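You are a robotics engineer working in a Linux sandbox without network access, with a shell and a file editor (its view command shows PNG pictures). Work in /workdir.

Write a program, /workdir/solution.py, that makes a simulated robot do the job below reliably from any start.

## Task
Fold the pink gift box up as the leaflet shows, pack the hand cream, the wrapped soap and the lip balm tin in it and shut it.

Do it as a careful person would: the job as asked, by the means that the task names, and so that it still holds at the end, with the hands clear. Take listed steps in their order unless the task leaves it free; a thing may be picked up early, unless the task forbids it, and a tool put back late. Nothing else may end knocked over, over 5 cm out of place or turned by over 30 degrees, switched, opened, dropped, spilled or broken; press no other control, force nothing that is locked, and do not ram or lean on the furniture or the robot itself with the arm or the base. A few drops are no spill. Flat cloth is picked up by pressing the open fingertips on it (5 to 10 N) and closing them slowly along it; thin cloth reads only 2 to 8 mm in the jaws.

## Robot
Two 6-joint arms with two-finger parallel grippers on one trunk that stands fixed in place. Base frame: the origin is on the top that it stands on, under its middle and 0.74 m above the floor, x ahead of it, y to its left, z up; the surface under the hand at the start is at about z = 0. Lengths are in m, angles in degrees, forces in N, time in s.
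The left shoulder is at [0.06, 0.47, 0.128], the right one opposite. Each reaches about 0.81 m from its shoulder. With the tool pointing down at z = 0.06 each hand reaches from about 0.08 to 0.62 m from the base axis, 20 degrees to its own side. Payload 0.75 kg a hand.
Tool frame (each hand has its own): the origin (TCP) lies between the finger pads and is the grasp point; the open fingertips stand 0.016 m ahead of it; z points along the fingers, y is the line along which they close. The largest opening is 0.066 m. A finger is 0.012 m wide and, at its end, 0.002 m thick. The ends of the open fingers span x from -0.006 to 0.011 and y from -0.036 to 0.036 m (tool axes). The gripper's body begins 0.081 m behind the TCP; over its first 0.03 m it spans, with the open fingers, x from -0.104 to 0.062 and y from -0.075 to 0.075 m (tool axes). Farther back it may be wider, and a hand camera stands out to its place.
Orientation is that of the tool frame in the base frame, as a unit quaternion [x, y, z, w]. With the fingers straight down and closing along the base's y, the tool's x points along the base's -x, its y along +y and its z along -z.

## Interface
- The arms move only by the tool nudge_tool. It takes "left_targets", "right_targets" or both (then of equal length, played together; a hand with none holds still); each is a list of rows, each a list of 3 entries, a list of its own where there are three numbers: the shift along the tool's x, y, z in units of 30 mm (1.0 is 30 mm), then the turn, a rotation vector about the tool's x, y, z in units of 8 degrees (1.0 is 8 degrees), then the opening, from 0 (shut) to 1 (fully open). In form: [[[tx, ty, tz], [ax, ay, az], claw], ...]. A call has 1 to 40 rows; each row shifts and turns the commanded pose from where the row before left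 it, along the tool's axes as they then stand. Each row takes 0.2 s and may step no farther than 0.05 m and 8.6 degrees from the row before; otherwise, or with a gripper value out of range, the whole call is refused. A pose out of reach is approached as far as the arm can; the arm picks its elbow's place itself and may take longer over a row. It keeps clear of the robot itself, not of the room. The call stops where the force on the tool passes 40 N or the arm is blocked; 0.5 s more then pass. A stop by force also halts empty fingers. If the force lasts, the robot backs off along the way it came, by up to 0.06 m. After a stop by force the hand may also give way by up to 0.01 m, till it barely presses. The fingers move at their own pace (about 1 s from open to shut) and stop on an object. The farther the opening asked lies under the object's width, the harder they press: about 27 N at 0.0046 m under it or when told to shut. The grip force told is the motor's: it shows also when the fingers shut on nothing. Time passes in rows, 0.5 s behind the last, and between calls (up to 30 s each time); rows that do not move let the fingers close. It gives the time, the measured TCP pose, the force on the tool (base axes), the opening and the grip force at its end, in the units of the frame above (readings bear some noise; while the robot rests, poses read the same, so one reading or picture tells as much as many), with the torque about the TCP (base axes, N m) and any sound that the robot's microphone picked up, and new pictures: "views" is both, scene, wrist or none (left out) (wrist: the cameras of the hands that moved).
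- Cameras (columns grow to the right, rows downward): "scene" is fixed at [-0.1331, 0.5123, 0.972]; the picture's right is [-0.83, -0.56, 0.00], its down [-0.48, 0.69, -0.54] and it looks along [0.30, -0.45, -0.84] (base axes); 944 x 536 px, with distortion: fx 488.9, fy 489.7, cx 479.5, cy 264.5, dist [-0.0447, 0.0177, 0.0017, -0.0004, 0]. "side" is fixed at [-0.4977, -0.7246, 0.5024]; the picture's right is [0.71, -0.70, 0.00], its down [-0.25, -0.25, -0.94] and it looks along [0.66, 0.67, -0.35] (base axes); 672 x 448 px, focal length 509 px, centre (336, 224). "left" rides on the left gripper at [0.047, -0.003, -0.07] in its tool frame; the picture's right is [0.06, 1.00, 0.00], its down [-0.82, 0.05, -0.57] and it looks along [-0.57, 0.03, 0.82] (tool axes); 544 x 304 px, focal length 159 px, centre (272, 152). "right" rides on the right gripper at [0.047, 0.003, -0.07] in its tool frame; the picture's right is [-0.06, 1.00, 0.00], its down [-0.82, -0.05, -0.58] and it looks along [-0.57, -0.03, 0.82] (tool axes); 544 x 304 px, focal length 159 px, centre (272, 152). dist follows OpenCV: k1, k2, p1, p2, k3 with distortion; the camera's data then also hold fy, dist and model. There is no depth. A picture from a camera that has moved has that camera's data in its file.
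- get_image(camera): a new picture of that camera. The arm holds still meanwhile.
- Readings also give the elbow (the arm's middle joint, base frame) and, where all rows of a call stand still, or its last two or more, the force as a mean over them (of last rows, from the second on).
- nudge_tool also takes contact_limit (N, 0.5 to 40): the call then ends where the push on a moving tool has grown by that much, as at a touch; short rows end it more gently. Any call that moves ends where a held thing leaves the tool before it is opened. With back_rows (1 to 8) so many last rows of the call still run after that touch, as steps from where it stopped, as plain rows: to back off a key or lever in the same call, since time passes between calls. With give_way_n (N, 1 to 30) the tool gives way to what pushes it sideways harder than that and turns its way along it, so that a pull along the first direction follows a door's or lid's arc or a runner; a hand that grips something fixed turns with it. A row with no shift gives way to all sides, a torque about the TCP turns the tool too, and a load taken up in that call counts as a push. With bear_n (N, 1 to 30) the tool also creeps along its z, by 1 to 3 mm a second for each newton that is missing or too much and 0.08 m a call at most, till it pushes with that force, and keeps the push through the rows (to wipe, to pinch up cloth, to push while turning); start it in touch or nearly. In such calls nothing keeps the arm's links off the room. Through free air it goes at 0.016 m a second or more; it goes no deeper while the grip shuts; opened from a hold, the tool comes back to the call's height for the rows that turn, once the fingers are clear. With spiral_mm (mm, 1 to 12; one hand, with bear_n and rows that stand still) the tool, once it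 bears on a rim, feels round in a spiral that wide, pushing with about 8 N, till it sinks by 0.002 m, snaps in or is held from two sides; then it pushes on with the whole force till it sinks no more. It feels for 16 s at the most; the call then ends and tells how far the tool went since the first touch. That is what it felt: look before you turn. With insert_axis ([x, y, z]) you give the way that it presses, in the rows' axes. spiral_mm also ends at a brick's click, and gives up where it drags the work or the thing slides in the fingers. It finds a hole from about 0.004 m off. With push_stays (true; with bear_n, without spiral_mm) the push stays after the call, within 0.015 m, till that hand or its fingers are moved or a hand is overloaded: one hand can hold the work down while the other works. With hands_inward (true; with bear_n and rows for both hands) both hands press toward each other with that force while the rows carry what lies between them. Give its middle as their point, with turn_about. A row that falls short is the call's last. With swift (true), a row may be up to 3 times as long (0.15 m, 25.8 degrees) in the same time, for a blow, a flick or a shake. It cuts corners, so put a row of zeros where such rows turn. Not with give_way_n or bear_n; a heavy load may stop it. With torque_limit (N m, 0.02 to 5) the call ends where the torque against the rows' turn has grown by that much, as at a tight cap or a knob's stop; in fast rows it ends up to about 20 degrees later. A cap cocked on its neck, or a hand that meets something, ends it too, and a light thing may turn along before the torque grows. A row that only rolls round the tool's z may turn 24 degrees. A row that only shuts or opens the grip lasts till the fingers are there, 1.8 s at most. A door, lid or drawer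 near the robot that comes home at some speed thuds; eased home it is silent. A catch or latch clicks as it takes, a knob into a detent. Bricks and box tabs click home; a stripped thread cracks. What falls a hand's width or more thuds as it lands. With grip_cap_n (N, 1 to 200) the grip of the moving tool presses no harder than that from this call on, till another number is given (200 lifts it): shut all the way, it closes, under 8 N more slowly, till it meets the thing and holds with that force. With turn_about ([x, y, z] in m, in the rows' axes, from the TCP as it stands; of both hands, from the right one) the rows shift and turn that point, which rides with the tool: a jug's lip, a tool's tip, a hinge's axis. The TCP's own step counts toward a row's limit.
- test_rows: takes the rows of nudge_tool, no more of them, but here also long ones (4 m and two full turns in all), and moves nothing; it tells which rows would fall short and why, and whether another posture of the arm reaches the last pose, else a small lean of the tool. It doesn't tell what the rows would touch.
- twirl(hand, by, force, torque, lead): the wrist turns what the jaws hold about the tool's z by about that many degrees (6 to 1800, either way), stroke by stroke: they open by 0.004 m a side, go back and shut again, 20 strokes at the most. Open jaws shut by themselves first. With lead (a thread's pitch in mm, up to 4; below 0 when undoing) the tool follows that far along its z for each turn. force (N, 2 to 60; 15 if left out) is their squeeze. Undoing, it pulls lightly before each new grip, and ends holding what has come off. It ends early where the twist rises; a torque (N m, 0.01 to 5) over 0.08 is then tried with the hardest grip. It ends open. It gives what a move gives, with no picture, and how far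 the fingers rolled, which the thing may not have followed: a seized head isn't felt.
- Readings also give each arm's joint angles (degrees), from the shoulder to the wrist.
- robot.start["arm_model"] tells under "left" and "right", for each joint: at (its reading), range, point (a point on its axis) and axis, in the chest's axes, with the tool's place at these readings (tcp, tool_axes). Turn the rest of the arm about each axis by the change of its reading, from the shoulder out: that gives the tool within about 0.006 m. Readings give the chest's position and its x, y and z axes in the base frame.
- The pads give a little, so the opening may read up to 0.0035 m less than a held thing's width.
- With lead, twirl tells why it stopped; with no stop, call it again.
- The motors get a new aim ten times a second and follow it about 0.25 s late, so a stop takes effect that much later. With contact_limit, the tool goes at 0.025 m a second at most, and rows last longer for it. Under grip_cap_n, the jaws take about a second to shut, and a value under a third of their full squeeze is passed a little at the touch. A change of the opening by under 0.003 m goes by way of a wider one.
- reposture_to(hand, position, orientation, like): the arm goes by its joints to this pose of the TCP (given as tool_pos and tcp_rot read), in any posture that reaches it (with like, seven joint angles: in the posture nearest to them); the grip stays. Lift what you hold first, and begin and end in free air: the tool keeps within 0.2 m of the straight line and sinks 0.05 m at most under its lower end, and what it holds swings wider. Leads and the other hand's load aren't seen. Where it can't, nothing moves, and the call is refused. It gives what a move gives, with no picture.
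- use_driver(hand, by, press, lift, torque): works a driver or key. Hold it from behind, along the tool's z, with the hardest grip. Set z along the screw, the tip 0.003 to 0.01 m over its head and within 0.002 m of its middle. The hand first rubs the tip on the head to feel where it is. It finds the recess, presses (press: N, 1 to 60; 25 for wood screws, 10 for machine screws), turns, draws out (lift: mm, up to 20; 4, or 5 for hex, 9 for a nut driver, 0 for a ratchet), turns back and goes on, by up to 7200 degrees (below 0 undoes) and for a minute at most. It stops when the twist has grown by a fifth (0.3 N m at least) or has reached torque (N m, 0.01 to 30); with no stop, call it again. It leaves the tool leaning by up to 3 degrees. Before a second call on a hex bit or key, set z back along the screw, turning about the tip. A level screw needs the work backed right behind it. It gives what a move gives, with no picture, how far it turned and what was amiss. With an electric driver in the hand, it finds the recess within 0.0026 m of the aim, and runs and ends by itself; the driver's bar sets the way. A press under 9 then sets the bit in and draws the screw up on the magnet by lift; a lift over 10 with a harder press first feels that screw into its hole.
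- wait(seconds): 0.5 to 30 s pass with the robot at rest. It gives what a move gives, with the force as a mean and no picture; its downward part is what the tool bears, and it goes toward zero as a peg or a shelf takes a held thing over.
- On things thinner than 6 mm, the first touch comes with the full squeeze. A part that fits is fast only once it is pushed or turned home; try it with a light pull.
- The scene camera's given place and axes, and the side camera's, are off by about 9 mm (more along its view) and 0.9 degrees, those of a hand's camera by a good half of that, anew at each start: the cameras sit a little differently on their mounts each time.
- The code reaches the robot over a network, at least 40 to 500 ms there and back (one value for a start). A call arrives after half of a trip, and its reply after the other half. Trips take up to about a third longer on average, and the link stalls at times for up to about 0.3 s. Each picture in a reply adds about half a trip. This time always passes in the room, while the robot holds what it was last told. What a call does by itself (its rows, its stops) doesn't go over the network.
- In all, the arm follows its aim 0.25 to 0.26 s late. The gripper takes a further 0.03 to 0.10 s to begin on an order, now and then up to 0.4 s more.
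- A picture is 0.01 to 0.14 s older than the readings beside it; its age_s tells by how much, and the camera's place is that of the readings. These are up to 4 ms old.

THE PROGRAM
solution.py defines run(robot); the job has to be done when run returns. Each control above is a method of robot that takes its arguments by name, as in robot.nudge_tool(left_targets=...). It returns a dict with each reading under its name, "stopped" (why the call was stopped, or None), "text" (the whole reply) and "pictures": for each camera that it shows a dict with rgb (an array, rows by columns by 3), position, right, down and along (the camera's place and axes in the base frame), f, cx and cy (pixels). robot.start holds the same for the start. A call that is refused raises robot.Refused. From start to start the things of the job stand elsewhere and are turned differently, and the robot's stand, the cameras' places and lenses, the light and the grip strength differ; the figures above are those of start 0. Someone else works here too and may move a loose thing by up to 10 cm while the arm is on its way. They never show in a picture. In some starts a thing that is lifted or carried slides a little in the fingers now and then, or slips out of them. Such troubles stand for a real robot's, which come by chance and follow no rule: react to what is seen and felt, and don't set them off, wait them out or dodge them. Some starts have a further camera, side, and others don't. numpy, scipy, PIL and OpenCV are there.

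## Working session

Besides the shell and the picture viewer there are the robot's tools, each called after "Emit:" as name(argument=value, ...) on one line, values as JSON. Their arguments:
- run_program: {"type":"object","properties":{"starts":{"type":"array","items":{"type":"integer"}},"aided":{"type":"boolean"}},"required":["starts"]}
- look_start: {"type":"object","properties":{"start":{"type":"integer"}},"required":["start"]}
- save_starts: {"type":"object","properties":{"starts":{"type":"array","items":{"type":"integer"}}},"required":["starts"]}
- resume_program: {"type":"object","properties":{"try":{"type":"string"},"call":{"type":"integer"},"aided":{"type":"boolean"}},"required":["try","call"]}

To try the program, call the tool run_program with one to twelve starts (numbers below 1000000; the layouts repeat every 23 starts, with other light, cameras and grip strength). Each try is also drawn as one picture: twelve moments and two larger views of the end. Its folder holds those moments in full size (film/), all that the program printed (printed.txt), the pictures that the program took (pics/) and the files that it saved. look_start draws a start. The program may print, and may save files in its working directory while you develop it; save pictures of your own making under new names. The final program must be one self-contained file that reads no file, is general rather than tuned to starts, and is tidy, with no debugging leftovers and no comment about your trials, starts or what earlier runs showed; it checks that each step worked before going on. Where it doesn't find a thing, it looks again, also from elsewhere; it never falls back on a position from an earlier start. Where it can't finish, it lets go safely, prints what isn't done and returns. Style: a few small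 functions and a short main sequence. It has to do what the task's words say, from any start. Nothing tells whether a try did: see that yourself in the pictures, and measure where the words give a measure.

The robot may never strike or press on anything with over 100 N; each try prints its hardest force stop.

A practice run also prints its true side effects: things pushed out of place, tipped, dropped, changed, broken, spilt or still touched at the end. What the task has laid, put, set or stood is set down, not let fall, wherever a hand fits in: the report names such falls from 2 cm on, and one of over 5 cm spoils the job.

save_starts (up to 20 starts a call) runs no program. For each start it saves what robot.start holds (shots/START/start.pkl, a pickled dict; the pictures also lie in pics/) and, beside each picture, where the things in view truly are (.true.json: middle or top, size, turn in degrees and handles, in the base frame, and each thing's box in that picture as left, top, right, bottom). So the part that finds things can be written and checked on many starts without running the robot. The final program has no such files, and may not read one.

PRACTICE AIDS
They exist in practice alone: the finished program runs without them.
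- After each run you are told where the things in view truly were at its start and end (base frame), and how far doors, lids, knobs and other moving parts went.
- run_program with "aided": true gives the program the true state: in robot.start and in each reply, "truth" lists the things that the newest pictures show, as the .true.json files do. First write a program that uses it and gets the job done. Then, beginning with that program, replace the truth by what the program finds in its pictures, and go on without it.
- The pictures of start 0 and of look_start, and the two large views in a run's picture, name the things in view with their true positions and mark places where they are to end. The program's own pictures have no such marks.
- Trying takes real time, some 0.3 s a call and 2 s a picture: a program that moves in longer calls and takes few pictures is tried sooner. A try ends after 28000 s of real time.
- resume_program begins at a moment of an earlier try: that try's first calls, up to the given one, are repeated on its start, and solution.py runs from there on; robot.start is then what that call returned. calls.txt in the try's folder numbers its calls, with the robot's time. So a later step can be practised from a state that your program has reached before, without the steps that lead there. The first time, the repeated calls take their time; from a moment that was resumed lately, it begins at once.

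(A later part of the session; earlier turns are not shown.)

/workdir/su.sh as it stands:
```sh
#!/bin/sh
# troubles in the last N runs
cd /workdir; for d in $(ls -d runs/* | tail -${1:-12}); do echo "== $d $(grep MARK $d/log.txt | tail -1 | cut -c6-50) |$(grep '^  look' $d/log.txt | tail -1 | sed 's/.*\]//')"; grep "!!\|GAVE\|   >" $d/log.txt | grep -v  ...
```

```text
truly, at the start (base frame, m): pink gift box middle [0.189, -0.046, 0.002], turned 149.0 degrees; hand cream middle [0.217, 0.286, 0.019], turned -88.0 degrees; pink gift box inside top [0.188, -0.048, 0.003], turned 149.0 degrees; wrapped soap middle [0.144, 0.283, 0.019], turned -88.0 degrees; lip balm tin middle [0.068, 0.28, 0.019], turned -88.0 degrees; gift goods board middle [0.142, 0.283, 0.005], turned -88.0 degrees; pink gift box left lid wing middle [0.156, -0.287, 0.002], turned to 0.0 degrees (shut 90.0, open 0.0); pink gift box left back ear middle [0.222, -0.197, 0.002], turned to 0.0 degrees (shut 90.0, open 0.0); pink gift box left side middle [0.28, -0.102, 0.002], turned to -0.0 degrees (shut 90.0, open 0.0); pink gift box lid middle [0.075, -0.233, 0.002], turned to 0.0 degrees (shut 90.0, open 0.0)
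truly, at the end (base frame, m): pink gift box middle [0.177, 0.013, 0.002], turned 179.0 degrees; hand cream middle [0.18, -0.041, 0.013], turned -1.0 degrees; pink gift box inside top [0.177, 0.011, 0.003], turned 179.0 degrees; wrapped soap middle [0.199, 0.014, 0.013], turned 87.0 degrees; lip balm tin middle [0.148, 0.003, 0.013], turned 5.0 degrees; pink gift box lid flap middle [0.177, 0.013, 0.175], turned to 78.7 degrees (shut 90.0, open 0.0); pink gift box lid middle [0.176, -0.052, 0.115], turned to 60.0 degrees (shut 90.0, open 0.0); pink gift box wall top middle [0.178, 0.096, 0.052], turned to 93.4 degrees (shut 90.0, open 0.0); pink gift box left lid wing middle [0.251, -0.034, 0.107], turned to 98.5 degrees (shut 90.0, open 0.0); pink gift box front wall middle [0.178, 0.1, 0.027], turned to 89.5 degrees (shut 90.0, open 0.0); pink gift box inner wall middle [0.178, 0.092, 0.027], turned to 85.8 degrees (shut 90.0, open 0.0); pink gift box right lid wing middle [0.102, -0.032, 0.107], turned to 97.8 degrees (shut 90.0, open 0.0); pink gift box left front ear middle [0.23, 0.095, 0.026], turned to 89.6 degrees (shut 90.0, open 0.0); pink gift box right front ear middle [0.127, 0.097, 0.026], turned to 89.6 degrees (shut 90.0, open 0.0); pink gift box left back ear middle [0.229, -0.068, 0.026], turned to 96.5 degrees (shut 90.0, open 0.0); pink gift box back wall middle [0.176, -0.085, 0.024], turned to 63.5 degrees (shut 90.0, open 0.0)
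truly, parts that move: pink gift box left lid wing turns from 90 (shut) to 0 (open) degrees: 0 at the start, 0 to 163.9 on the way, 98.5 at the end; pink gift box left back ear turns from 90 (shut) to 0 (open) degrees: 0 at the start, -39.2 to 152.7 on the way, 96.5 at the end; pink gift box left side turns from 90 (shut) to 0 (open) degrees: -0 at the start, -0 to 149.4 on the way, 91.5 at the end; pink gift box lid turns from 90 (shut) to 0 (open) degrees: 0 at the start, -1.2 to 88.5 on the way, 60 at the end; pink gift box right front ear turns from 90 (shut) to 0 (open) degrees: -0 at the start, -73.8 to 153.4 on the way, 89.6 at the end; pink gift box front wall turns from 90 (shut) to 0 (open) degrees: -0 at the start, -0.1 to 90.4 on the way, 89.5 at the end; pink gift box wall top turns from 90 (shut) to 0 (open) degrees: -0 at the start, -0.8 to 96.9 on the way, 93.4 at the end; pink gift box right side turns from 90 (shut) to 0 (open) degrees: -0 at the start, -0 to 159.4 on the way, 91.5 at the end
Trying to shut the box: the lid doesn't stay down
Trying to shut the box: stopped in row 6 (left hand): the force on the tool passed its limit at 54 N (the readings are from after the stop); the commanded pose is now the measured one
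Trying to shut the box: the lid doesn't stay down
Trying to shut the box: stopped in row 18 (right hand): the force on the tool passed its limit at 41 N (the readings are from after the stop); the commanded pose is now the measured one
Trying to shut the box: the lid doesn't stay down
Trying to shut the box: stopped in row 17 (right hand): the force on the tool passed its limit at 40 N (the readings are from after the stop); the commanded pose is now the measured one
Trying to shut the box: the lid doesn't stay down
Trying to shut the box: stopped in row 17 (right hand): the force on the tool passed its limit at 41 N (the readings are from after the stop); the commanded pose is now the measured one
Trying to shut the box: the lid doesn't stay down
Trying to shut the box: stopped in row 17 (right hand): the force on the tool passed its limit at 41 N (the readings are from after the stop); the commanded pose is now the measured one

start 62: the program ran to its end; ended at 815 s after 312 calls; force stops 0; side effects: none; picture: runs/073_start62/film.png
truly, at the start (base frame, m): pink gift box middle [0.181, -0.027, 0.002], turned -161.0 degrees; hand cream middle [0.244, 0.267, 0.019], turned -104.0 degrees; pink gift box inside top [0.181, -0.029, 0.003], turned -161.0 degrees; wrapped soap middle [0.173, 0.285, 0.019], turned -104.0 degrees; lip balm tin middle [0.099, 0.302, 0.019], turned -104.0 degrees; pink gift box left side middle [0.282, 0.008, 0.002], turned to -0.0 degrees (shut 90.0, open 0.0); gift box leaflet middle [0.456, -0.056, 0.133], turned -81.0 degrees; pink gift box left front ear middle [0.245, 0.114, 0.002], turned to -0.0 degrees (shut 90.0, open 0.0); pink gift box left back ear middle [0.319, -0.097, 0.002], turned to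 0.0 degrees (shut 90.0, open 0.0); pink gift box front wall middle [0.144, 0.079, 0.002], turned to -0.0 degrees (shut 90.0, open 0.0); pink gift box back wall middle [0.218, -0.133, 0.002], turned to -0.0 degrees (shut 90.0, open 0.0); pink gift box wall top middle [0.134, 0.106, 0.002], turned to -0.0 degrees (shut 90.0, open 0.0); pink gift box inner wall middle [0.125, 0.133, 0.002], turned to -0.0 degrees (shut 90.0, open 0.0); pink gift box right side middle [0.08, -0.062, 0.002], turned to -0.0 degrees (shut 90.0, open 0.0); pink gift box left lid wing middle [0.346, -0.205, 0.002], turned to 0.0 degrees (shut 90.0, open 0.0); pink gift box right front ear middle [0.043, 0.044, 0.002], turned to -0.0 degrees (shut 90.0, open 0.0)
truly, at the end (base frame, m): pink gift box middle [0.176, 0.003, 0.002], turned -179.0 degrees; hand cream middle [0.178, -0.035, 0.013], turned 2.0 degrees; pink gift box inside top [0.176, 0.001, 0.003], turned -179.0 degrees; wrapped soap middle [0.201, 0.034, 0.013], turned 92.0 degrees; lip balm tin middle [0.146, 0.024, 0.013], turned -12.0 degrees; gift goods board middle [0.171, 0.285, 0.005], turned -104.0 degrees; pink gift box left front ear middle [0.227, 0.087, 0.027], turned to 89.6 degrees (shut 90.0, open 0.0); pink gift box left back ear middle [0.232, -0.08, 0.027], turned to 89.5 degrees (shut 90.0, open 0.0); pink gift box wall top middle [0.174, 0.086, 0.053], turned to 80.4 degrees (shut 90.0, open 0.0); gift box leaflet middle [0.456, -0.056, 0.133], turned -81.0 degrees; pink gift box back wall middle [0.179, -0.085, 0.027], turned to 87.5 degrees (shut 90.0, open 0.0); pink gift box front wall middle [0.174, 0.089, 0.027], turned to 89.5 degrees (shut 90.0, open 0.0); pink gift box inner wall middle [0.174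, 0.082, 0.028], turned to 98.7 degrees (shut 90.0, open 0.0); pink gift box lid flap middle [0.175, 0.078, 0.034], turned to 87.9 degrees (shut 90.0, open 0.0); pink gift box right back ear middle [0.126, -0.082, 0.027], turned to 89.7 degrees (shut 90.0, open 0.0); pink gift box right front ear middle [0.122, 0.085, 0.027], turned to 89.6 degrees (shut 90.0, open 0.0)
truly, parts that move: pink gift box left side turns from 90 (shut) to 0 (open) degrees: -0 at the start, -0 to 148.8 on the way, 89.6 at the end; pink gift box left front ear turns from 90 (shut) to 0 (open) degrees: -0 at the start, -36.5 to 153.6 on the way, 89.6 at the end; pink gift box left back ear turns from 90 (shut) to 0 (open) degrees: 0 at the start, -36.4 to 152.3 on the way, 89.5 at the end; pink gift box front wall turns from 90 (shut) to 0 (open) degrees: -0 at the start, -0.1 to 90.1 on the way, 89.5 at the end; pink gift box back wall turns from 90 (shut) to 0 (open) degrees: -0 at the start, -0.3 to 90.5 on the way, 87.5 at the end; pink gift box wall top turns from 90 (shut) to 0 (open) degrees: -0 at the start, -0.6 to 96.4 on the way, 80.4 at the end; pink gift box inner wall turns from 90 (shut) to 0 (open) degrees: -0 at the start, -0.3 to 109.8 on the way, 98.7 at the end; pink gift box right side turns from 90 (shut) to 0 (open) degrees: -0 at the start, -0 to 159.2 on the way, 89.9 at the end

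start 63: the program ran to its end; ended at 902 s after 312 calls; force stops 0; side effects: none; picture: runs/073_start63/film.png
truly, at the start (base frame, m): pink gift box middle [0.218, -0.023, 0.002], turned -155.0 degrees; hand cream middle [0.241, 0.297, 0.019], turned -90.0 degrees; pink gift box inside top [0.219, -0.024, 0.003], turned -155.0 degrees; wrapped soap middle [0.168, 0.297, 0.019], turned -90.0 degrees; lip balm tin middle [0.092, 0.297, 0.019], turned -90.0 degrees; pink gift box left side middle [0.315, 0.023, 0.002], turned to -0.0 degrees (shut 90.0, open 0.0); pink gift box left front ear middle [0.267, 0.125, 0.002], turned to -0.0 degrees (shut 90.0, open 0.0); pink gift box left back ear middle [0.362, -0.078, 0.002], turned to 0.0 degrees (shut 90.0, open 0.0); pink gift box front wall middle [0.17, 0.079, 0.002], turned to -0.0 degrees (shut 90.0, open 0.0); pink gift box back wall middle [0.266, -0.124, 0.002], turned to -0.0 degrees (shut 90.0, open 0.0); gift box leaflet middle [0.517, -0.016, 0.133], turned -83.0 degrees; pink gift box wall top middle [0.158, 0.105, 0.002], turned to -0.0 degrees (shut 90.0, open 0.0); pink gift box right side middle [0.121, -0.068, 0.002], turned to -0.0 degrees (shut 90.0, open 0.0); pink gift box inner wall middle [0.146, 0.131, 0.002], turned to -0.0 degrees (shut 90.0, open 0.0); pink gift box right front ear middle [0.073, 0.034, 0.002], turned to -0.0 degrees (shut 90.0, open 0.0); pink gift box right back ear middle [0.169, -0.169, 0.002], turned to 0.0 degrees (shut 90.0, open 0.0)
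truly, at the end (base frame, m): pink gift box middle [0.179, -0.014, 0.002], turned 179.0 degrees; hand cream middle [0.177, -0.052, 0.013], turned 0.0 degrees; pink gift box inside top [0.179, -0.016, 0.003], turned 179.0 degrees; wrapped soap middle [0.203, 0.017, 0.013], turned 89.0 degrees; lip balm tin middle [0.148, 0.009, 0.013], turned 0.0 degrees; gift goods board middle [0.166, 0.297, 0.005], turned -90.0 degrees; pink gift box left back ear middle [0.231, -0.098, 0.027], turned to 89.4 degrees (shut 90.0, open 0.0); pink gift box left front ear middle [0.233, 0.069, 0.027], turned to 89.6 degrees (shut 90.0, open 0.0); pink gift box back wall middle [0.178, -0.102, 0.027], turned to 87.6 degrees (shut 90.0, open 0.0); pink gift box wall top middle [0.181, 0.07, 0.053], turned to 79.7 degrees (shut 90.0, open 0.0); pink gift box front wall middle [0.181, 0.073, 0.027], turned to 89.5 degrees (shut 90.0, open 0.0); pink gift box inner wall middle [0.181, 0.066, 0.029], turned to 99.4 degrees (shut 90.0, open 0.0); pink gift box lid flap middle [0.181, 0.061, 0.031], turned to 87.2 degrees (shut 90.0, open 0.0); pink gift box right back ear middle [0.125, -0.096, 0.027], turned to 89.6 degrees (shut 90.0, open 0.0); pink gift box right front ear middle [0.128, 0.07, 0.027], turned to 89.6 degrees (shut 90.0, open 0.0); pink gift box left lid wing middle [0.254, -0.019, 0.033], turned to 97.3 degrees (shut 90.0, open 0.0)
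truly, parts that move: pink gift box left side turns from 90 (shut) to 0 (open) degrees: -0 at the start, -0 to 150.1 on the way, 89.6 at the end; pink gift box left front ear turns from 90 (shut) to 0 (open) degrees: -0 at the start, -41.8 to 151.4 on the way, 89.6 at the end; pink gift box left back ear turns from 90 (shut) to 0 (open) degrees: 0 at the start, -41.8 to 153.4 on the way, 89.4 at the end; pink gift box front wall turns from 90 (shut) to 0 (open) degrees: -0 at the start, -0.1 to 90 on the way, 89.5 at the end; pink gift box back wall turns from 90 (shut) to 0 (open) degrees: -0 at the start, -0.3 to 90.5 on the way, 87.6 at the end; pink gift box wall top turns from 90 (shut) to 0 (open) degrees: -0 at the start, -0.5 to 96.8 on the way, 79.7 at the end; pink gift box right side turns from 90 (shut) to 0 (open) degrees: -0 at the start, -0 to 158.9 on the way, 89.8 at the end; pink gift box inner wall turns from 90 (shut) to 0 (open) degrees: -0 at the start, -0.2 to 110.7 on the way, 99.4 at the end

start 65: the program ran to its end; ended at 995 s after 350 calls; force stops 2, the hardest at 55 N; side effects: none; picture: runs/073_start65/film.png
truly, at the start (base frame, m): pink gift box middle [0.234, -0.102, 0.002], turned 178.0 degrees; hand cream middle [0.241, 0.304, 0.019], turned -83.0 degrees; pink gift box inside top [0.234, -0.104, 0.003], turned 178.0 degrees; wrapped soap middle [0.169, 0.295, 0.019], turned -83.0 degrees; lip balm tin middle [0.094, 0.286, 0.019], turned -83.0 degrees; pink gift box left lid wing middle [0.324, -0.328, 0.002], turned to 0.0 degrees (shut 90.0, open 0.0); pink gift box lid flap middle [0.225, -0.424, 0.002], turned to 0.0 degrees (shut 90.0, open 0.0); pink gift box lid middle [0.228, -0.321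, 0.002], turned to 0.0 degrees (shut 90.0, open 0.0); pink gift box left back ear middle [0.338, -0.217, 0.002], turned to 0.0 degrees (shut 90.0, open 0.0); gift goods board middle [0.167, 0.295, 0.005], turned -83.0 degrees; pink gift box right lid wing middle [0.131, -0.322, 0.002], turned to 0.0 degrees (shut 90.0, open 0.0); pink gift box back wall middle [0.231, -0.214, 0.002], turned to -0.0 degrees (shut 90.0, open 0.0); gift box leaflet middle [0.493, -0.079, 0.133], turned -78.0 degrees; pink gift box left side middle [0.342, -0.105, 0.002], turned to -0.0 degrees (shut 90.0, open 0.0); pink gift box right back ear middle [0.124, -0.211, 0.002], turned to 0.0 degrees (shut 90.0, open 0.0); pink gift box inner wall middle [0.24, 0.067, 0.002], turned to -0.0 degrees (shut 90.0, open 0.0)
truly, at the end (base frame, m): pink gift box middle [0.178, -0.004, 0.002], turned -179.0 degrees; hand cream middle [0.174, -0.041, 0.013], turned 3.0 degrees; pink gift box inside top [0.178, -0.005, 0.003], turned -179.0 degrees; wrapped soap middle [0.201, 0.025, 0.013], turned 90.0 degrees; lip balm tin middle [0.144, 0.017, 0.013], turned 7.0 degrees; gift goods board middle [0.167, 0.295, 0.005], turned -83.0 degrees; pink gift box left back ear middle [0.232, -0.086, 0.027], turned to 89.4 degrees (shut 90.0, open 0.0); gift box leaflet middle [0.493, -0.079, 0.133], turned -78.0 degrees; pink gift box left front ear middle [0.229, 0.08, 0.027], turned to 89.6 degrees (shut 90.0, open 0.0); pink gift box back wall middle [0.179, -0.091, 0.027], turned to 87.6 degrees (shut 90.0, open 0.0); pink gift box wall top middle [0.177, 0.08, 0.053], turned to 81.8 degrees (shut 90.0, open 0.0); pink gift box front wall middle [0.177, 0.083, 0.027], turned to 89.5 degrees (shut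 90.0, open 0.0); pink gift box inner wall middle [0.177, 0.076, 0.028], turned to 97.3 degrees (shut 90.0, open 0.0); pink gift box lid flap middle [0.177, 0.072, 0.03], turned to 86.8 degrees (shut 90.0, open 0.0); pink gift box right back ear middle [0.126, -0.088, 0.027], turned to 89.6 degrees (shut 90.0, open 0.0); pink gift box right front ear middle [0.125, 0.079, 0.027], turned to 89.6 degrees (shut 90.0, open 0.0)
truly, parts that move: pink gift box left lid wing turns from 90 (shut) to 0 (open) degrees: 0 at the start, 0 to 165.1 on the way, 98.2 at the end; pink gift box lid flap turns from 90 (shut) to 0 (open) degrees: 0 at the start, 0 to 130.8 on the way, 86.8 at the end; pink gift box lid turns from 90 (shut) to 0 (open) degrees: 0 at the start, -1.2 to 92.9 on the way, 92.9 at the end; pink gift box left back ear turns from 90 (shut) to 0 (open) degrees: 0 at the start, -42.9 to 152.2 on the way, 89.4 at the end; pink gift box right lid wing turns from 90 (shut) to 0 (open) degrees: 0 at the start, 0 to 158.9 on the way, 94.7 at the end; pink gift box back wall turns from 90 (shut) to 0 (open) degrees: -0 at the start, -0.4 to 90.5 on the way, 87.6 at the end; pink gift box left side turns from 90 (shut) to 0 (open) degrees: -0 at the start, -0 to 150.4 on the way, 89.6 at the end; pink gift box right back ear turns from 90 (shut) to 0 (open) degrees: 0 at the start, -69.9 to 154.1 on the way, 89.6 at the end
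Trying to pack the hand cream: stopped in row 9 (left hand): the force on the tool passed its limit at 52 N (the readings are from after the stop); the commanded pose is now the measured one
Trying to pack the hand cream: stopped in row 9 (left hand): the force on the tool passed its limit at 55 N (the readings are from after the stop); the commanded pose is now the measured one

start 66: the program ran to its end; ended at 880 s after 316 calls; force stops 0; side effects: none; picture: runs/073_start66/film.png
truly, at the start (base frame, m): pink gift box middle [0.209, -0.103, 0.002], turned -170.0 degrees; hand cream middle [0.26, 0.316, 0.019], turned -70.0 degrees; pink gift box inside top [0.209, -0.105, 0.003], turned -170.0 degrees; wrapped soap middle [0.191, 0.292, 0.019], turned -70.0 degrees; lip balm tin middle [0.12, 0.266, 0.019], turned -70.0 degrees; gift box leaflet middle [0.441, -0.058, 0.133], turned -85.0 degrees; pink gift box left front ear middle [0.295, 0.026, 0.002], turned to -0.0 degrees (shut 90.0, open 0.0); pink gift box left side middle [0.315, -0.085, 0.002], turned to -0.0 degrees (shut 90.0, open 0.0); pink gift box front wall middle [0.19, 0.007, 0.002], turned to -0.0 degrees (shut 90.0, open 0.0); pink gift box wall top middle [0.185, 0.036, 0.002], turned to -0.0 degrees (shut 90.0, open 0.0); pink gift box inner wall middle [0.18, 0.064, 0.002], turned to -0.0 degrees (shut 90.0, open 0.0); pink gift box left back ear middle [0.334, -0.195, 0.002], turned to 0.0 degrees (shut 90.0, open 0.0); pink gift box right front ear middle [0.084, -0.011, 0.002], turned to -0.0 degrees (shut 90.0, open 0.0); pink gift box back wall middle [0.228, -0.214, 0.002], turned to -0.0 degrees (shut 90.0, open 0.0); pink gift box right side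 middle [0.103, -0.122, 0.002], turned to -0.0 degrees (shut 90.0, open 0.0); gift goods board middle [0.189, 0.291, 0.005], turned -70.0 degrees
truly, at the end (base frame, m): pink gift box middle [0.187, -0.008, 0.002], turned -180.0 degrees; hand cream middle [0.184, -0.047, 0.013], turned 2.0 degrees; pink gift box inside top [0.187, -0.01, 0.003], turned -180.0 degrees; wrapped soap middle [0.208, 0.019, 0.013], turned 90.0 degrees; lip balm tin middle [0.152, 0.012, 0.013], turned 19.0 degrees; gift goods board middle [0.189, 0.291, 0.005], turned -70.0 degrees; pink gift box left back ear middle [0.24, -0.092, 0.027], turned to 89.5 degrees (shut 90.0, open 0.0); gift box leaflet middle [0.441, -0.058, 0.133], turned -85.0 degrees; pink gift box left front ear middle [0.239, 0.075, 0.027], turned to 89.6 degrees (shut 90.0, open 0.0); pink gift box wall top middle [0.186, 0.075, 0.053], turned to 77.8 degrees (shut 90.0, open 0.0); pink gift box back wall middle [0.187, -0.096, 0.027], turned to 87.6 degrees (shut 90.0, open 0.0); pink gift box front wall middle [0.186, 0.078, 0.027], turned to 89.6 degrees (shut 90.0, open 0.0); pink gift box inner wall middle [0.186, 0.071, 0.029], turned to 101.2 degrees (shut 90.0, open 0.0); pink gift box lid flap middle [0.186, 0.067, 0.027], turned to 85.9 degrees (shut 90.0, open 0.0); pink gift box right back ear middle [0.134, -0.092, 0.027], turned to 89.5 degrees (shut 90.0, open 0.0); pink gift box right front ear middle [0.134, 0.075, 0.027], turned to 89.6 degrees (shut 90.0, open 0.0)
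truly, parts that move: pink gift box left front ear turns from 90 (shut) to 0 (open) degrees: -0 at the start, -39.7 to 153.1 on the way, 89.6 at the end; pink gift box left side turns from 90 (shut) to 0 (open) degrees: -0 at the start, -0 to 149.5 on the way, 89.6 at the end; pink gift box front wall turns from 90 (shut) to 0 (open) degrees: -0 at the start, -0.1 to 90 on the way, 89.6 at the end; pink gift box wall top turns from 90 (shut) to 0 (open) degrees: -0 at the start, -1.1 to 88.2 on the way, 77.8 at the end; pink gift box inner wall turns from 90 (shut) to 0 (open) degrees: -0 at the start, -0.7 to 109.8 on the way, 101.2 at the end; pink gift box left back ear turns from 90 (shut) to 0 (open) degrees: 0 at the start, -39.7 to 154.2 on the way, 89.5 at the end; pink gift box right front ear turns from 90 (shut) to 0 (open) degrees: -0 at the start, -68.9 to 152.4 on the way, 89.6 at the end; pink gift box back wall turns from 90 (shut) to 0 (open) degrees: -0 at the start, -0.2 to 90.5 on the way, 87.6 at the end

start 53: the program ran to its end; ended at 894 s after 328 calls; force stops 0; side effects: none; picture: runs/073_start53/film.png
truly, at the start (base frame, m): pink gift box middle [0.199, -0.087, 0.002], turned 152.0 degrees; hand cream middle [0.234, 0.28, 0.019], turned -89.0 degrees; pink gift box inside top [0.198, -0.089, 0.003], turned 152.0 degrees; wrapped soap middle [0.161, 0.279, 0.019], turned -89.0 degrees; lip balm tin middle [0.085, 0.278, 0.019], turned -89.0 degrees; pink gift box left lid wing middle [0.179, -0.329, 0.002], turned to 0.0 degrees (shut 90.0, open 0.0); pink gift box left back ear middle [0.24, -0.237, 0.002], turned to 0.0 degrees (shut 90.0, open 0.0); gift goods board middle [0.159, 0.279, 0.005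], turned -89.0 degrees; pink gift box left side middle [0.293, -0.138, 0.002], turned to -0.0 degrees (shut 90.0, open 0.0); pink gift box lid middle [0.095, -0.28, 0.002], turned to 0.0 degrees (shut 90.0, open 0.0); gift box leaflet middle [0.503, 0.079, 0.133], turned -94.0 degrees; pink gift box lid flap middle [0.046, -0.371, 0.002], turned to 0.0 degrees (shut 90.0, open 0.0); pink gift box back wall middle [0.146, -0.186, 0.002], turned to -0.0 degrees (shut 90.0, open 0.0)
truly, at the end (base frame, m): pink gift box middle [0.175, -0.005, 0.002], turned 180.0 degrees; hand cream middle [0.174, -0.044, 0.013], turned 3.0 degrees; pink gift box inside top [0.175, -0.006, 0.003], turned 180.0 degrees; wrapped soap middle [0.2, 0.028, 0.013], turned 90.0 degrees; lip balm tin middle [0.144, 0.019, 0.013], turned 1.0 degrees; gift goods board middle [0.162, 0.279, 0.005], turned -89.0 degrees; pink gift box left back ear middle [0.228, -0.088, 0.027], turned to 89.5 degrees (shut 90.0, open 0.0); pink gift box left front ear middle [0.228, 0.078, 0.027], turned to 89.6 degrees (shut 90.0, open 0.0); pink gift box wall top middle [0.176, 0.079, 0.053], turned to 83.6 degrees (shut 90.0, open 0.0); gift box leaflet middle [0.503, 0.079, 0.133], turned -94.0 degrees; pink gift box back wall middle [0.175, -0.092, 0.027], turned to 87.6 degrees (shut 90.0, open 0.0); pink gift box front wall middle [0.176, 0.082, 0.027], turned to 89.5 degrees (shut 90.0, open 0.0); pink gift box inner wall middle [0.176, 0.075, 0.028], turned to 95.6 degrees (shut 90.0, open 0.0); pink gift box lid flap middle [0.176, 0.071, 0.029], turned to 86.6 degrees (shut 90.0, open 0.0); pink gift box right front ear middle [0.124, 0.079, 0.027], turned to 89.6 degrees (shut 90.0, open 0.0);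 pink gift box right back ear middle [0.122, -0.088, 0.027], turned to 89.5 degrees (shut 90.0, open 0.0)
truly, parts that move: pink gift box left lid wing turns from 90 (shut) to 0 (open) degrees: 0 at the start, 0 to 162.1 on the way, 96.3 at the end; pink gift box left back ear turns from 90 (shut) to 0 (open) degrees: 0 at the start, -47.2 to 153.7 on the way, 89.5 at the end; pink gift box left side turns from 90 (shut) to 0 (open) degrees: -0 at the start, -0 to 151.5 on the way, 89.9 at the end; pink gift box lid turns from 90 (shut) to 0 (open) degrees: 0 at the start, -1.3 to 93.2 on the way, 93.2 at the end; pink gift box lid flap turns from 90 (shut) to 0 (open) degrees: 0 at the start, 0 to 126.3 on the way, 86.6 at the end; pink gift box back wall turns from 90 (shut) to 0 (open) degrees: -0 at the start, -0.2 to 90.5 on the way, 87.6 at the end; pink gift box right front ear turns from 90 (shut) to 0 (open) degrees: -0 at the start, -67.2 to 152.4 on the way, 89.6 at the end; pink gift box front wall turns from 90 (shut) to 0 (open) degrees: -0 at the start, -0.1 to 90.2 on the way, 89.5 at the end

start 58: the program ran to its end; ended at 861 s after 312 calls; force stops 0; side effects: none; picture: runs/073_start58/film.png
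truly, at the start (base frame, m): pink gift box middle [0.192, 0.053, 0.002], turned -29.0 degrees; hand cream middle [0.092, -0.276, 0.019], turned 79.0 degrees; pink gift box inside top [0.193, 0.055, 0.003], turned -29.0 degrees; wrapped soap middle [0.164, -0.29, 0.019], turned 79.0 degrees; lip balm tin middle [0.239, -0.304, 0.019], turned 79.0 degrees; gift goods board middle [0.166, -0.29, 0.005], turned 79.0 degrees; pink gift box lid flap middle [0.347, 0.335, 0.002], turned to 0.0 degrees (shut 90.0, open 0.0); pink gift box lid middle [0.298, 0.245, 0.002], turned to -0.0 degrees (shut 90.0, open 0.0); pink gift box left lid wing middle [0.215, 0.295, 0.002], turned to 0.0 degrees (shut 90.0, open 0.0); pink gift box right lid wing middle [0.384, 0.202, 0.002], turned to 0.0 degrees (shut 90.0, open 0.0); pink gift box right front ear middle [0.232, -0.097, 0.002], turned to -0.0 degrees (shut 90.0, open 0.0); pink gift box inner wall middle [0.111, -0.096, 0.002], turned to -0.0 degrees (shut 90.0, open 0.0); pink gift box wall top middle [0.124, -0.071, 0.002], turned to -0.0 degrees (shut 90.0, open 0.0); pink gift box front wall middle [0.138, -0.045, 0.002], turned to -0.0 degrees (shut 90.0, open 0.0); pink gift box back wall middle [0.246, 0.152, 0.002], turned to -0.0 degrees (shut 90.0, open 0.0); pink gift box left back ear middle [0.152, 0.203, 0.002], turned to 0.0 degrees (shut 90.0, open 0.0)
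truly, at the end (base frame, m): pink gift box middle [0.177, 0.005, 0.002], turned 0.0 degrees; hand cream middle [0.177, 0.042, 0.013], turned -2.0 degrees; pink gift box inside top [0.177, 0.007, 0.003], turned 0.0 degrees; wrapped soap middle [0.205, -0.023, 0.013], turned -90.0 degrees; lip balm tin middle [0.15, -0.019, 0.013], turned -10.0 degrees; gift goods board middle [0.166, -0.29, 0.005], turned 79.0 degrees; pink gift box right back ear middle [0.23, 0.089, 0.027], turned to 89.6 degrees (shut 90.0, open 0.0); pink gift box right front ear middle [0.23, -0.078, 0.027], turned to 89.6 degrees (shut 90.0, open 0.0); pink gift box back wall middle [0.177, 0.093, 0.027], turned to 87.6 degrees (shut 90.0, open 0.0); pink gift box wall top middle [0.177, -0.078, 0.053], turned to 80.3 degrees (shut 90.0, open 0.0); pink gift box front wall middle [0.177, -0.082, 0.027], turned to 89.5 degrees (shut 90.0, open 0.0); pink gift box inner wall middle [0.177, -0.075, 0.029], turned to 98.8 degrees (shut 90.0, open 0.0); pink gift box lid flap middle [0.177, -0.07, 0.031], turned to 87.2 degrees (shut 90.0, open 0.0); pink gift box left back ear middle [0.124, 0.088, 0.027], turned to 89.9 degrees (shut 90.0, open 0.0); pink gift box left front ear middle [0.125, -0.078, 0.027], turned to 89.6 degrees (shut 90.0, open 0.0); pink gift box right lid wing middle [0.251, 0.009, 0.033], turned to 97.9 degrees (shut 90.0, open 0.0)
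truly, parts that move: pink gift box lid flap turns from 90 (shut) to 0 (open) degrees: 0 at the start, 0 to 135.7 on the way, 87.2 at the end; pink gift box lid turns from 90 (shut) to 0 (open) degrees: -0 at the start, -2.2 to 93.2 on the way, 92.6 at the end; pink gift box left lid wing turns from 90 (shut) to 0 (open) degrees: 0 at the start, 0 to 158.8 on the way, 94.5 at the end; pink gift box right lid wing turns from 90 (shut) to 0 (open) degrees: 0 at the start, 0 to 164.2 on the way, 97.9 at the end; pink gift box right front ear turns from 90 (shut) to 0 (open) degrees: -0 at the start, -43.5 to 153.2 on the way, 89.6 at the end; pink gift box inner wall turns from 90 (shut) to 0 (open) degrees: -0 at the start, -0.3 to 109.9 on the way, 98.8 at the end; pink gift box wall top turns from 90 (shut) to 0 (open) degrees: -0 at the start, -0.6 to 92.5 on the way, 80.3 at the end; pink gift box front wall turns from 90 (shut) to 0 (open) degrees: -0 at the start, -0.1 to 90.5 on the way, 89.5 at the end

start 60: the program ran to its end; ended at 840 s after 318 calls; force stops 0; side effects: none; picture: runs/073_start60/film.png
truly, at the start (base frame, m): pink gift box middle [0.198, -0.108, 0.002], turned -147.0 degrees; hand cream middle [0.211, 0.255, 0.019], turned -102.0 degrees; pink gift box inside top [0.199, -0.109, 0.003], turned -147.0 degrees; wrapped soap middle [0.14, 0.27, 0.019], turned -102.0 degrees; lip balm tin middle [0.065, 0.287, 0.019], turned -102.0 degrees; pink gift box lid flap middle [0.375, -0.376, 0.002], turned to 0.0 degrees (shut 90.0, open 0.0); pink gift box lid middle [0.319, -0.291, 0.002], turned to 0.0 degrees (shut 90.0, open 0.0); pink gift box right lid wing middle [0.24, -0.347, 0.002], turned to 0.0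 degrees (shut 90.0, open 0.0); pink gift box left lid wing middle [0.401, -0.24, 0.002], turned to 0.0 degrees (shut 90.0, open 0.0); pink gift box back wall middle [0.26, -0.201, 0.002], turned to -0.0 degrees (shut 90.0, open 0.0); pink gift box right back ear middle [0.17, -0.26, 0.002], turned to 0.0 degrees (shut 90.0, open 0.0); gift goods board middle [0.138, 0.271, 0.005], turned -102.0 degrees; pink gift box left back ear middle [0.349, -0.142, 0.002], turned to 0.0 degrees (shut 90.0, open 0.0)
truly, at the end (base frame, m): pink gift box middle [0.181, -0.002, 0.002], turned 179.0 degrees; hand cream middle [0.179, -0.039, 0.013], turned 1.0 degrees; wrapped soap middle [0.206, 0.03, 0.013], turned 90.0 degrees; lip balm tin middle [0.152, 0.023, 0.013], turned -13.0 degrees; gift goods board middle [0.14, 0.271, 0.005], turned -102.0 degrees; pink gift box left back ear middle [0.233, -0.086, 0.027], turned to 89.4 degrees (shut 90.0, open 0.0); pink gift box left front ear middle [0.234, 0.081, 0.027], turned to 89.6 degrees (shut 90.0, open 0.0); pink gift box wall top middle [0.181, 0.082, 0.053], turned to 80.4 degrees (shut 90.0, open 0.0); pink gift box back wall middle [0.18, -0.089, 0.027], turned to 87.6 degrees (shut 90.0, open 0.0); pink gift box front wall middle [0.181, 0.085, 0.027], turned to 89.5 degrees (shut 90.0, open 0.0); pink gift box inner wall middle [0.181, 0.078, 0.028], turned to 98.7 degrees (shut 90.0, open 0.0); pink gift box lid flap middle [0.181, 0.074, 0.031], turned to 87.3 degrees (shut 90.0, open 0.0); pink gift box right back ear middle [0.127, -0.085, 0.027], turned to 89.5 degrees (shut 90.0, open 0.0); pink gift box right front ear middle [0.129, 0.082, 0.027], turned to 89.6 degrees (shut 90.0, open 0.0); pink gift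 box left lid wing middle [0.255, -0.006, 0.033], turned to 98.7 degrees (shut 90.0, open 0.0); gift box leaflet middle [0.516, -0.031, 0.133], turned -85.0 degrees
truly, parts that move: pink gift box lid flap turns from 90 (shut) to 0 (open) degrees: 0 at the start, 0 to 133.2 on the way, 87.3 at the end; pink gift box lid turns from 90 (shut) to 0 (open) degrees: 0 at the start, -0.3 to 93.2 on the way, 92.4 at the end; pink gift box right lid wing turns from 90 (shut) to 0 (open) degrees: 0 at the start, 0 to 162.9 on the way, 97.2 at the end; pink gift box left lid wing turns from 90 (shut) to 0 (open) degrees: 0 at the start, 0 to 165.8 on the way, 98.7 at the end; pink gift box back wall turns from 90 (shut) to 0 (open) degrees: -0 at the start, -0.4 to 90.5 on the way, 87.6 at the end; pink gift box right back ear turns from 90 (shut) to 0 (open) degrees: 0 at the start, -71.6 to 153.3 on the way, 89.5 at the end; pink gift box left back ear turns from 90 (shut) to 0 (open) degrees: 0 at the start, -45 to 151.1 on the way, 89.4 at the end; pink gift box left front ear turns from 90 (shut) to 0 (open) degrees: -0 at the start, -45 to 152.3 on the way, 89.6 at the end

start 49: the program ran to its end; ended at 1474 s after 560 calls; force stops 0; side effects: none; picture: runs/073_start49/film.png
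truly, at the start (base frame, m): pink gift box middle [0.22, -0.022, 0.002], turned 173.0 degrees; hand cream middle [0.258, 0.283, 0.019], turned -84.0 degrees; pink gift box inside top [0.22, -0.023, 0.003], turned 173.0 degrees; wrapped soap middle [0.185, 0.276, 0.019], turned -84.0 degrees; lip balm tin middle [0.11, 0.268, 0.019], turned -84.0 degrees; pink gift box left side middle [0.326, -0.035, 0.002], turned to -0.0 degrees (shut 90.0, open 0.0); pink gift box left front ear middle [0.34, 0.077, 0.002], turned to -0.0 degrees (shut 90.0, open 0.0); pink gift box front wall middle [0.234, 0.09, 0.002], turned to -0.0 degrees (shut 90.0, open 0.0); pink gift box wall top middle [0.237, 0.118, 0.002], turned to -0.0 degrees (shut 90.0, open 0.0); pink gift box inner wall middle [0.241, 0.147, 0.002], turned to -0.0 degrees (shut 90.0, open 0.0); gift box leaflet middle [0.521, 0.051, 0.133], turned -76.0 degrees; pink gift box left back ear middle [0.312, -0.146, 0.002], turned to 0.0 degrees (shut 90.0, open 0.0); pink gift box back wall middle [0.206, -0.133, 0.002], turned to -0.0 degrees (shut 90.0, open 0.0); pink gift box right side middle [0.113, -0.008, 0.002], turned to -0.0 degrees (shut 90.0, open 0.0); pink gift box right front ear middle [0.128, 0.103, 0.002], turned to -0.0 degrees (shut 90.0, open 0.0); pink gift box right back ear middle [0.1, -0.119, 0.002], turned to 0.0 degrees (shut 90.0, open 0.0)
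truly, at the end (base frame, m): pink gift box middle [0.193, -0.048, 0.002], turned -176.0 degrees; hand cream middle [0.258, 0.283, 0.019], turned -84.0 degrees; pink gift box inside top [0.193, -0.05, 0.003], turned -176.0 degrees; wrapped soap middle [0.185, 0.276, 0.019], turned -84.0 degrees; lip balm tin middle [0.11, 0.268, 0.019], turned -84.0 degrees; pink gift box left back ear middle [0.254, -0.135, 0.028], turned to 73.1 degrees (shut 90.0, open 0.0); pink gift box right back ear middle [0.146, -0.143, 0.026], turned to 74.0 degrees (shut 90.0, open 0.0); pink gift box back wall middle [0.201, -0.16, 0.002], turned to 0.0 degrees (shut 90.0, open 0.0); pink gift box inner wall middle [0.185, 0.053, 0.064], turned to 64.6 degrees (shut 90.0, open 0.0); pink gift box wall top middle [0.184, 0.071, 0.045], turned to 22.9 degrees (shut 90.0, open 0.0); pink gift box right side middle [0.112, -0.054, 0.027], turned to 91.1 degrees (shut 90.0, open 0.0); pink gift box left side middle [0.275, -0.042, 0.027], turned to 88.2 degrees (shut 90.0, open 0.0); pink gift box front wall middle [0.185, 0.054, 0.022], turned to 51.3 degrees (shut 90.0, open 0.0); pink gift box left front ear middle [0.24, 0.038, 0.028], turned to 91.2 degrees (shut 90.0, open 0.0); pink gift box lid middle [0.209, -0.267, 0.002], turned to -0.0 degrees (shut 90.0, open 0.0); pink gift box right front ear middle [0.135, 0.031, 0.026], turned to 90.1 degrees (shut 90.0, open 0.0)
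truly, parts that move: pink gift box left side turns from 90 (shut) to 0 (open) degrees: -0 at the start, -0 to 147.9 on the way, 88.2 at the end; pink gift box left front ear turns from 90 (shut) to 0 (open) degrees: -0 at the start, -32.8 to 154.1 on the way, 91.2 at the end; pink gift box front wall turns from 90 (shut) to 0 (open) degrees: -0 at the start, -0.1 to 90.5 on the way, 51.3 at the end; pink gift box wall top turns from 90 (shut) to 0 (open) degrees: -0 at the start, -1.2 to 83.8 on the way, 22.9 at the end; pink gift box inner wall turns from 90 (shut) to 0 (open) degrees: -0 at the start, -0.8 to 117.1 on the way, 64.6 at the end; pink gift box left back ear turns from 90 (shut) to 0 (open) degrees: 0 at the start, -32.7 to 152.6 on the way, 73.1 at the end; pink gift box back wall turns from 90 (shut) to 0 (open) degrees: -0 at the start, -0.3 to 1.8 on the way, 0 at the end; pink gift box right side turns from 90 (shut) to 0 (open) degrees: -0 at the start, -0 to 159.2 on the way, 91.1 at the end
Trying to lock the front wall: the tabs don't click home
Trying to lock the front wall: the tabs don't click home
Trying to lock the front wall: the tabs don't click home
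Trying to lock the front wall: the tabs don't click home
Trying to lock the front wall: the tabs don't click home
Trying to lock the front wall: the tabs don't click home
Trying to lock the front wall: the tabs don't click home
Trying to lock the front wall: the tabs don't click home
Trying to lock the front wall: the tabs don't click home
Trying to lock the front wall: the tabs don't click home
```

```bash
cd /workdir; ./su.sh 12
```

```text
== runs/073_start46 take the hands away call 306 t 819.8 real 130 | BW 88/88 L 91/92 RS 94/90
== runs/073_start49 turn in the front ears call 115 t 310.4 real  | LBE 94/73 RS 94/91 RBE 90/74
!! Trying to lock the front wall: the tabs don't click home
GAVE UP lock the front wall
== runs/073_start51 take the hands away call 308 t 812.7 real 137 | BW 86/88 L 92/92 F 78/88 RS 95/90
== runs/073_start53 take the hands away call 328 t 893.5 real 139 | BW 87/88 L 92/93 F 80/87 RS 94/90
== runs/073_start54 take the hands away call 346 t 987.7 real 145 | BW 86/88 L 93/92 F 80/87 RS 94/90
 > 252 stopped in row 13 (left hand): the held thing left the tool; the commanded pose is now the measured one
!! Trying to pack the soap: it is not in the hand
 > 273 stopped in row 7 (left hand): the held thing left the tool; the commanded pose is now the measured one
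!! Trying to pack the soap: it is not in the hand
== runs/073_start58 take the hands away call 312 t 861.1 real 141 | BW 87/88 L 91/93 F 79/87
== runs/073_start59 pack the lip balm call 299 t 793.0 real 1258 | BW 69/49 L 31/52 F 105/79 LS 88/92 LW 117/98
!! Trying to shut the box: the lid doesn't stay down
 > 330 stopped in row 6 (left hand): the force on the tool passed its limit at 54 N 
!! Trying to shut the box: stopped in row 6 (left hand): the force on the tool passed its limit at 54 N 
!! Trying to shut the box: the lid doesn't stay down
 > 374 stopped in row 18 (right hand): the force on the tool passed its limit at 41 N 
!! Trying to shut the box: stopped in row 18 (right hand): the force on the tool passed its limit at 41 N 
!! Trying to shut the box: the lid doesn't stay down
 > 433 stopped in row 17 (right hand): the force on the tool passed its limit at 40 N 
!! Trying to shut the box: stopped in row 17 (right hand): the force on the tool passed its limit at 40 N 
!! Trying to shut the box: the lid doesn't stay down
 > 485 stopped in row 17 (right hand): the force on the tool passed its limit at 41 N 
!! Trying to shut the box: stopped in row 17 (right hand): the force on the tool passed its limit at 41 N 
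!! Trying to shut the box: the lid doesn't stay down
 > 537 stopped in row 17 (right hand): the force on the tool passed its limit at 41 N 
!! Trying to shut the box: stopped in row 17 (right hand): the force on the tool passed its limit at 41 N 
GAVE UP shut the box
== runs/073_start60 take the hands away call 318 t 839.6 real 138 | BW 86/88 L 92/92 F 78/87 RS 95/90
== runs/073_start62 take the hands away call 312 t 814.9 real 129 | BW 90/88 L 89/92 F 78/88 RS 95/90
== runs/073_start63 take the hands away call 312 t 902.0 real 139 | BW 86/88 L 93/92 F 96/87 LW 124/97 RS 94/90
== runs/073_start65 take the hands away call 350 t 995.1 real 146 | BW 89/88 L 90/93 F 77/87 RS 94/90
 > 238 stopped in row 9 (left hand): the force on the tool passed its limit at 52 N 
!! Trying to pack the hand cream: stopped in row 9 (left hand): the force on the tool passed its limit at 52 N 
 > 256 stopped in row 9 (left hand): the force on the tool passed its limit at 55 N 
!! Trying to pack the hand cream: stopped in row 9 (left hand): the force on the tool passed its limit at 55 N 
 > 257 stopped in row 1 (left hand): the held thing left the tool; the commanded pose is now the measured one
== runs/073_start66 take the hands away call 316 t 879.5 real 136 | BW 89/88 L 91/94 F 76/86 RS 94/90
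```

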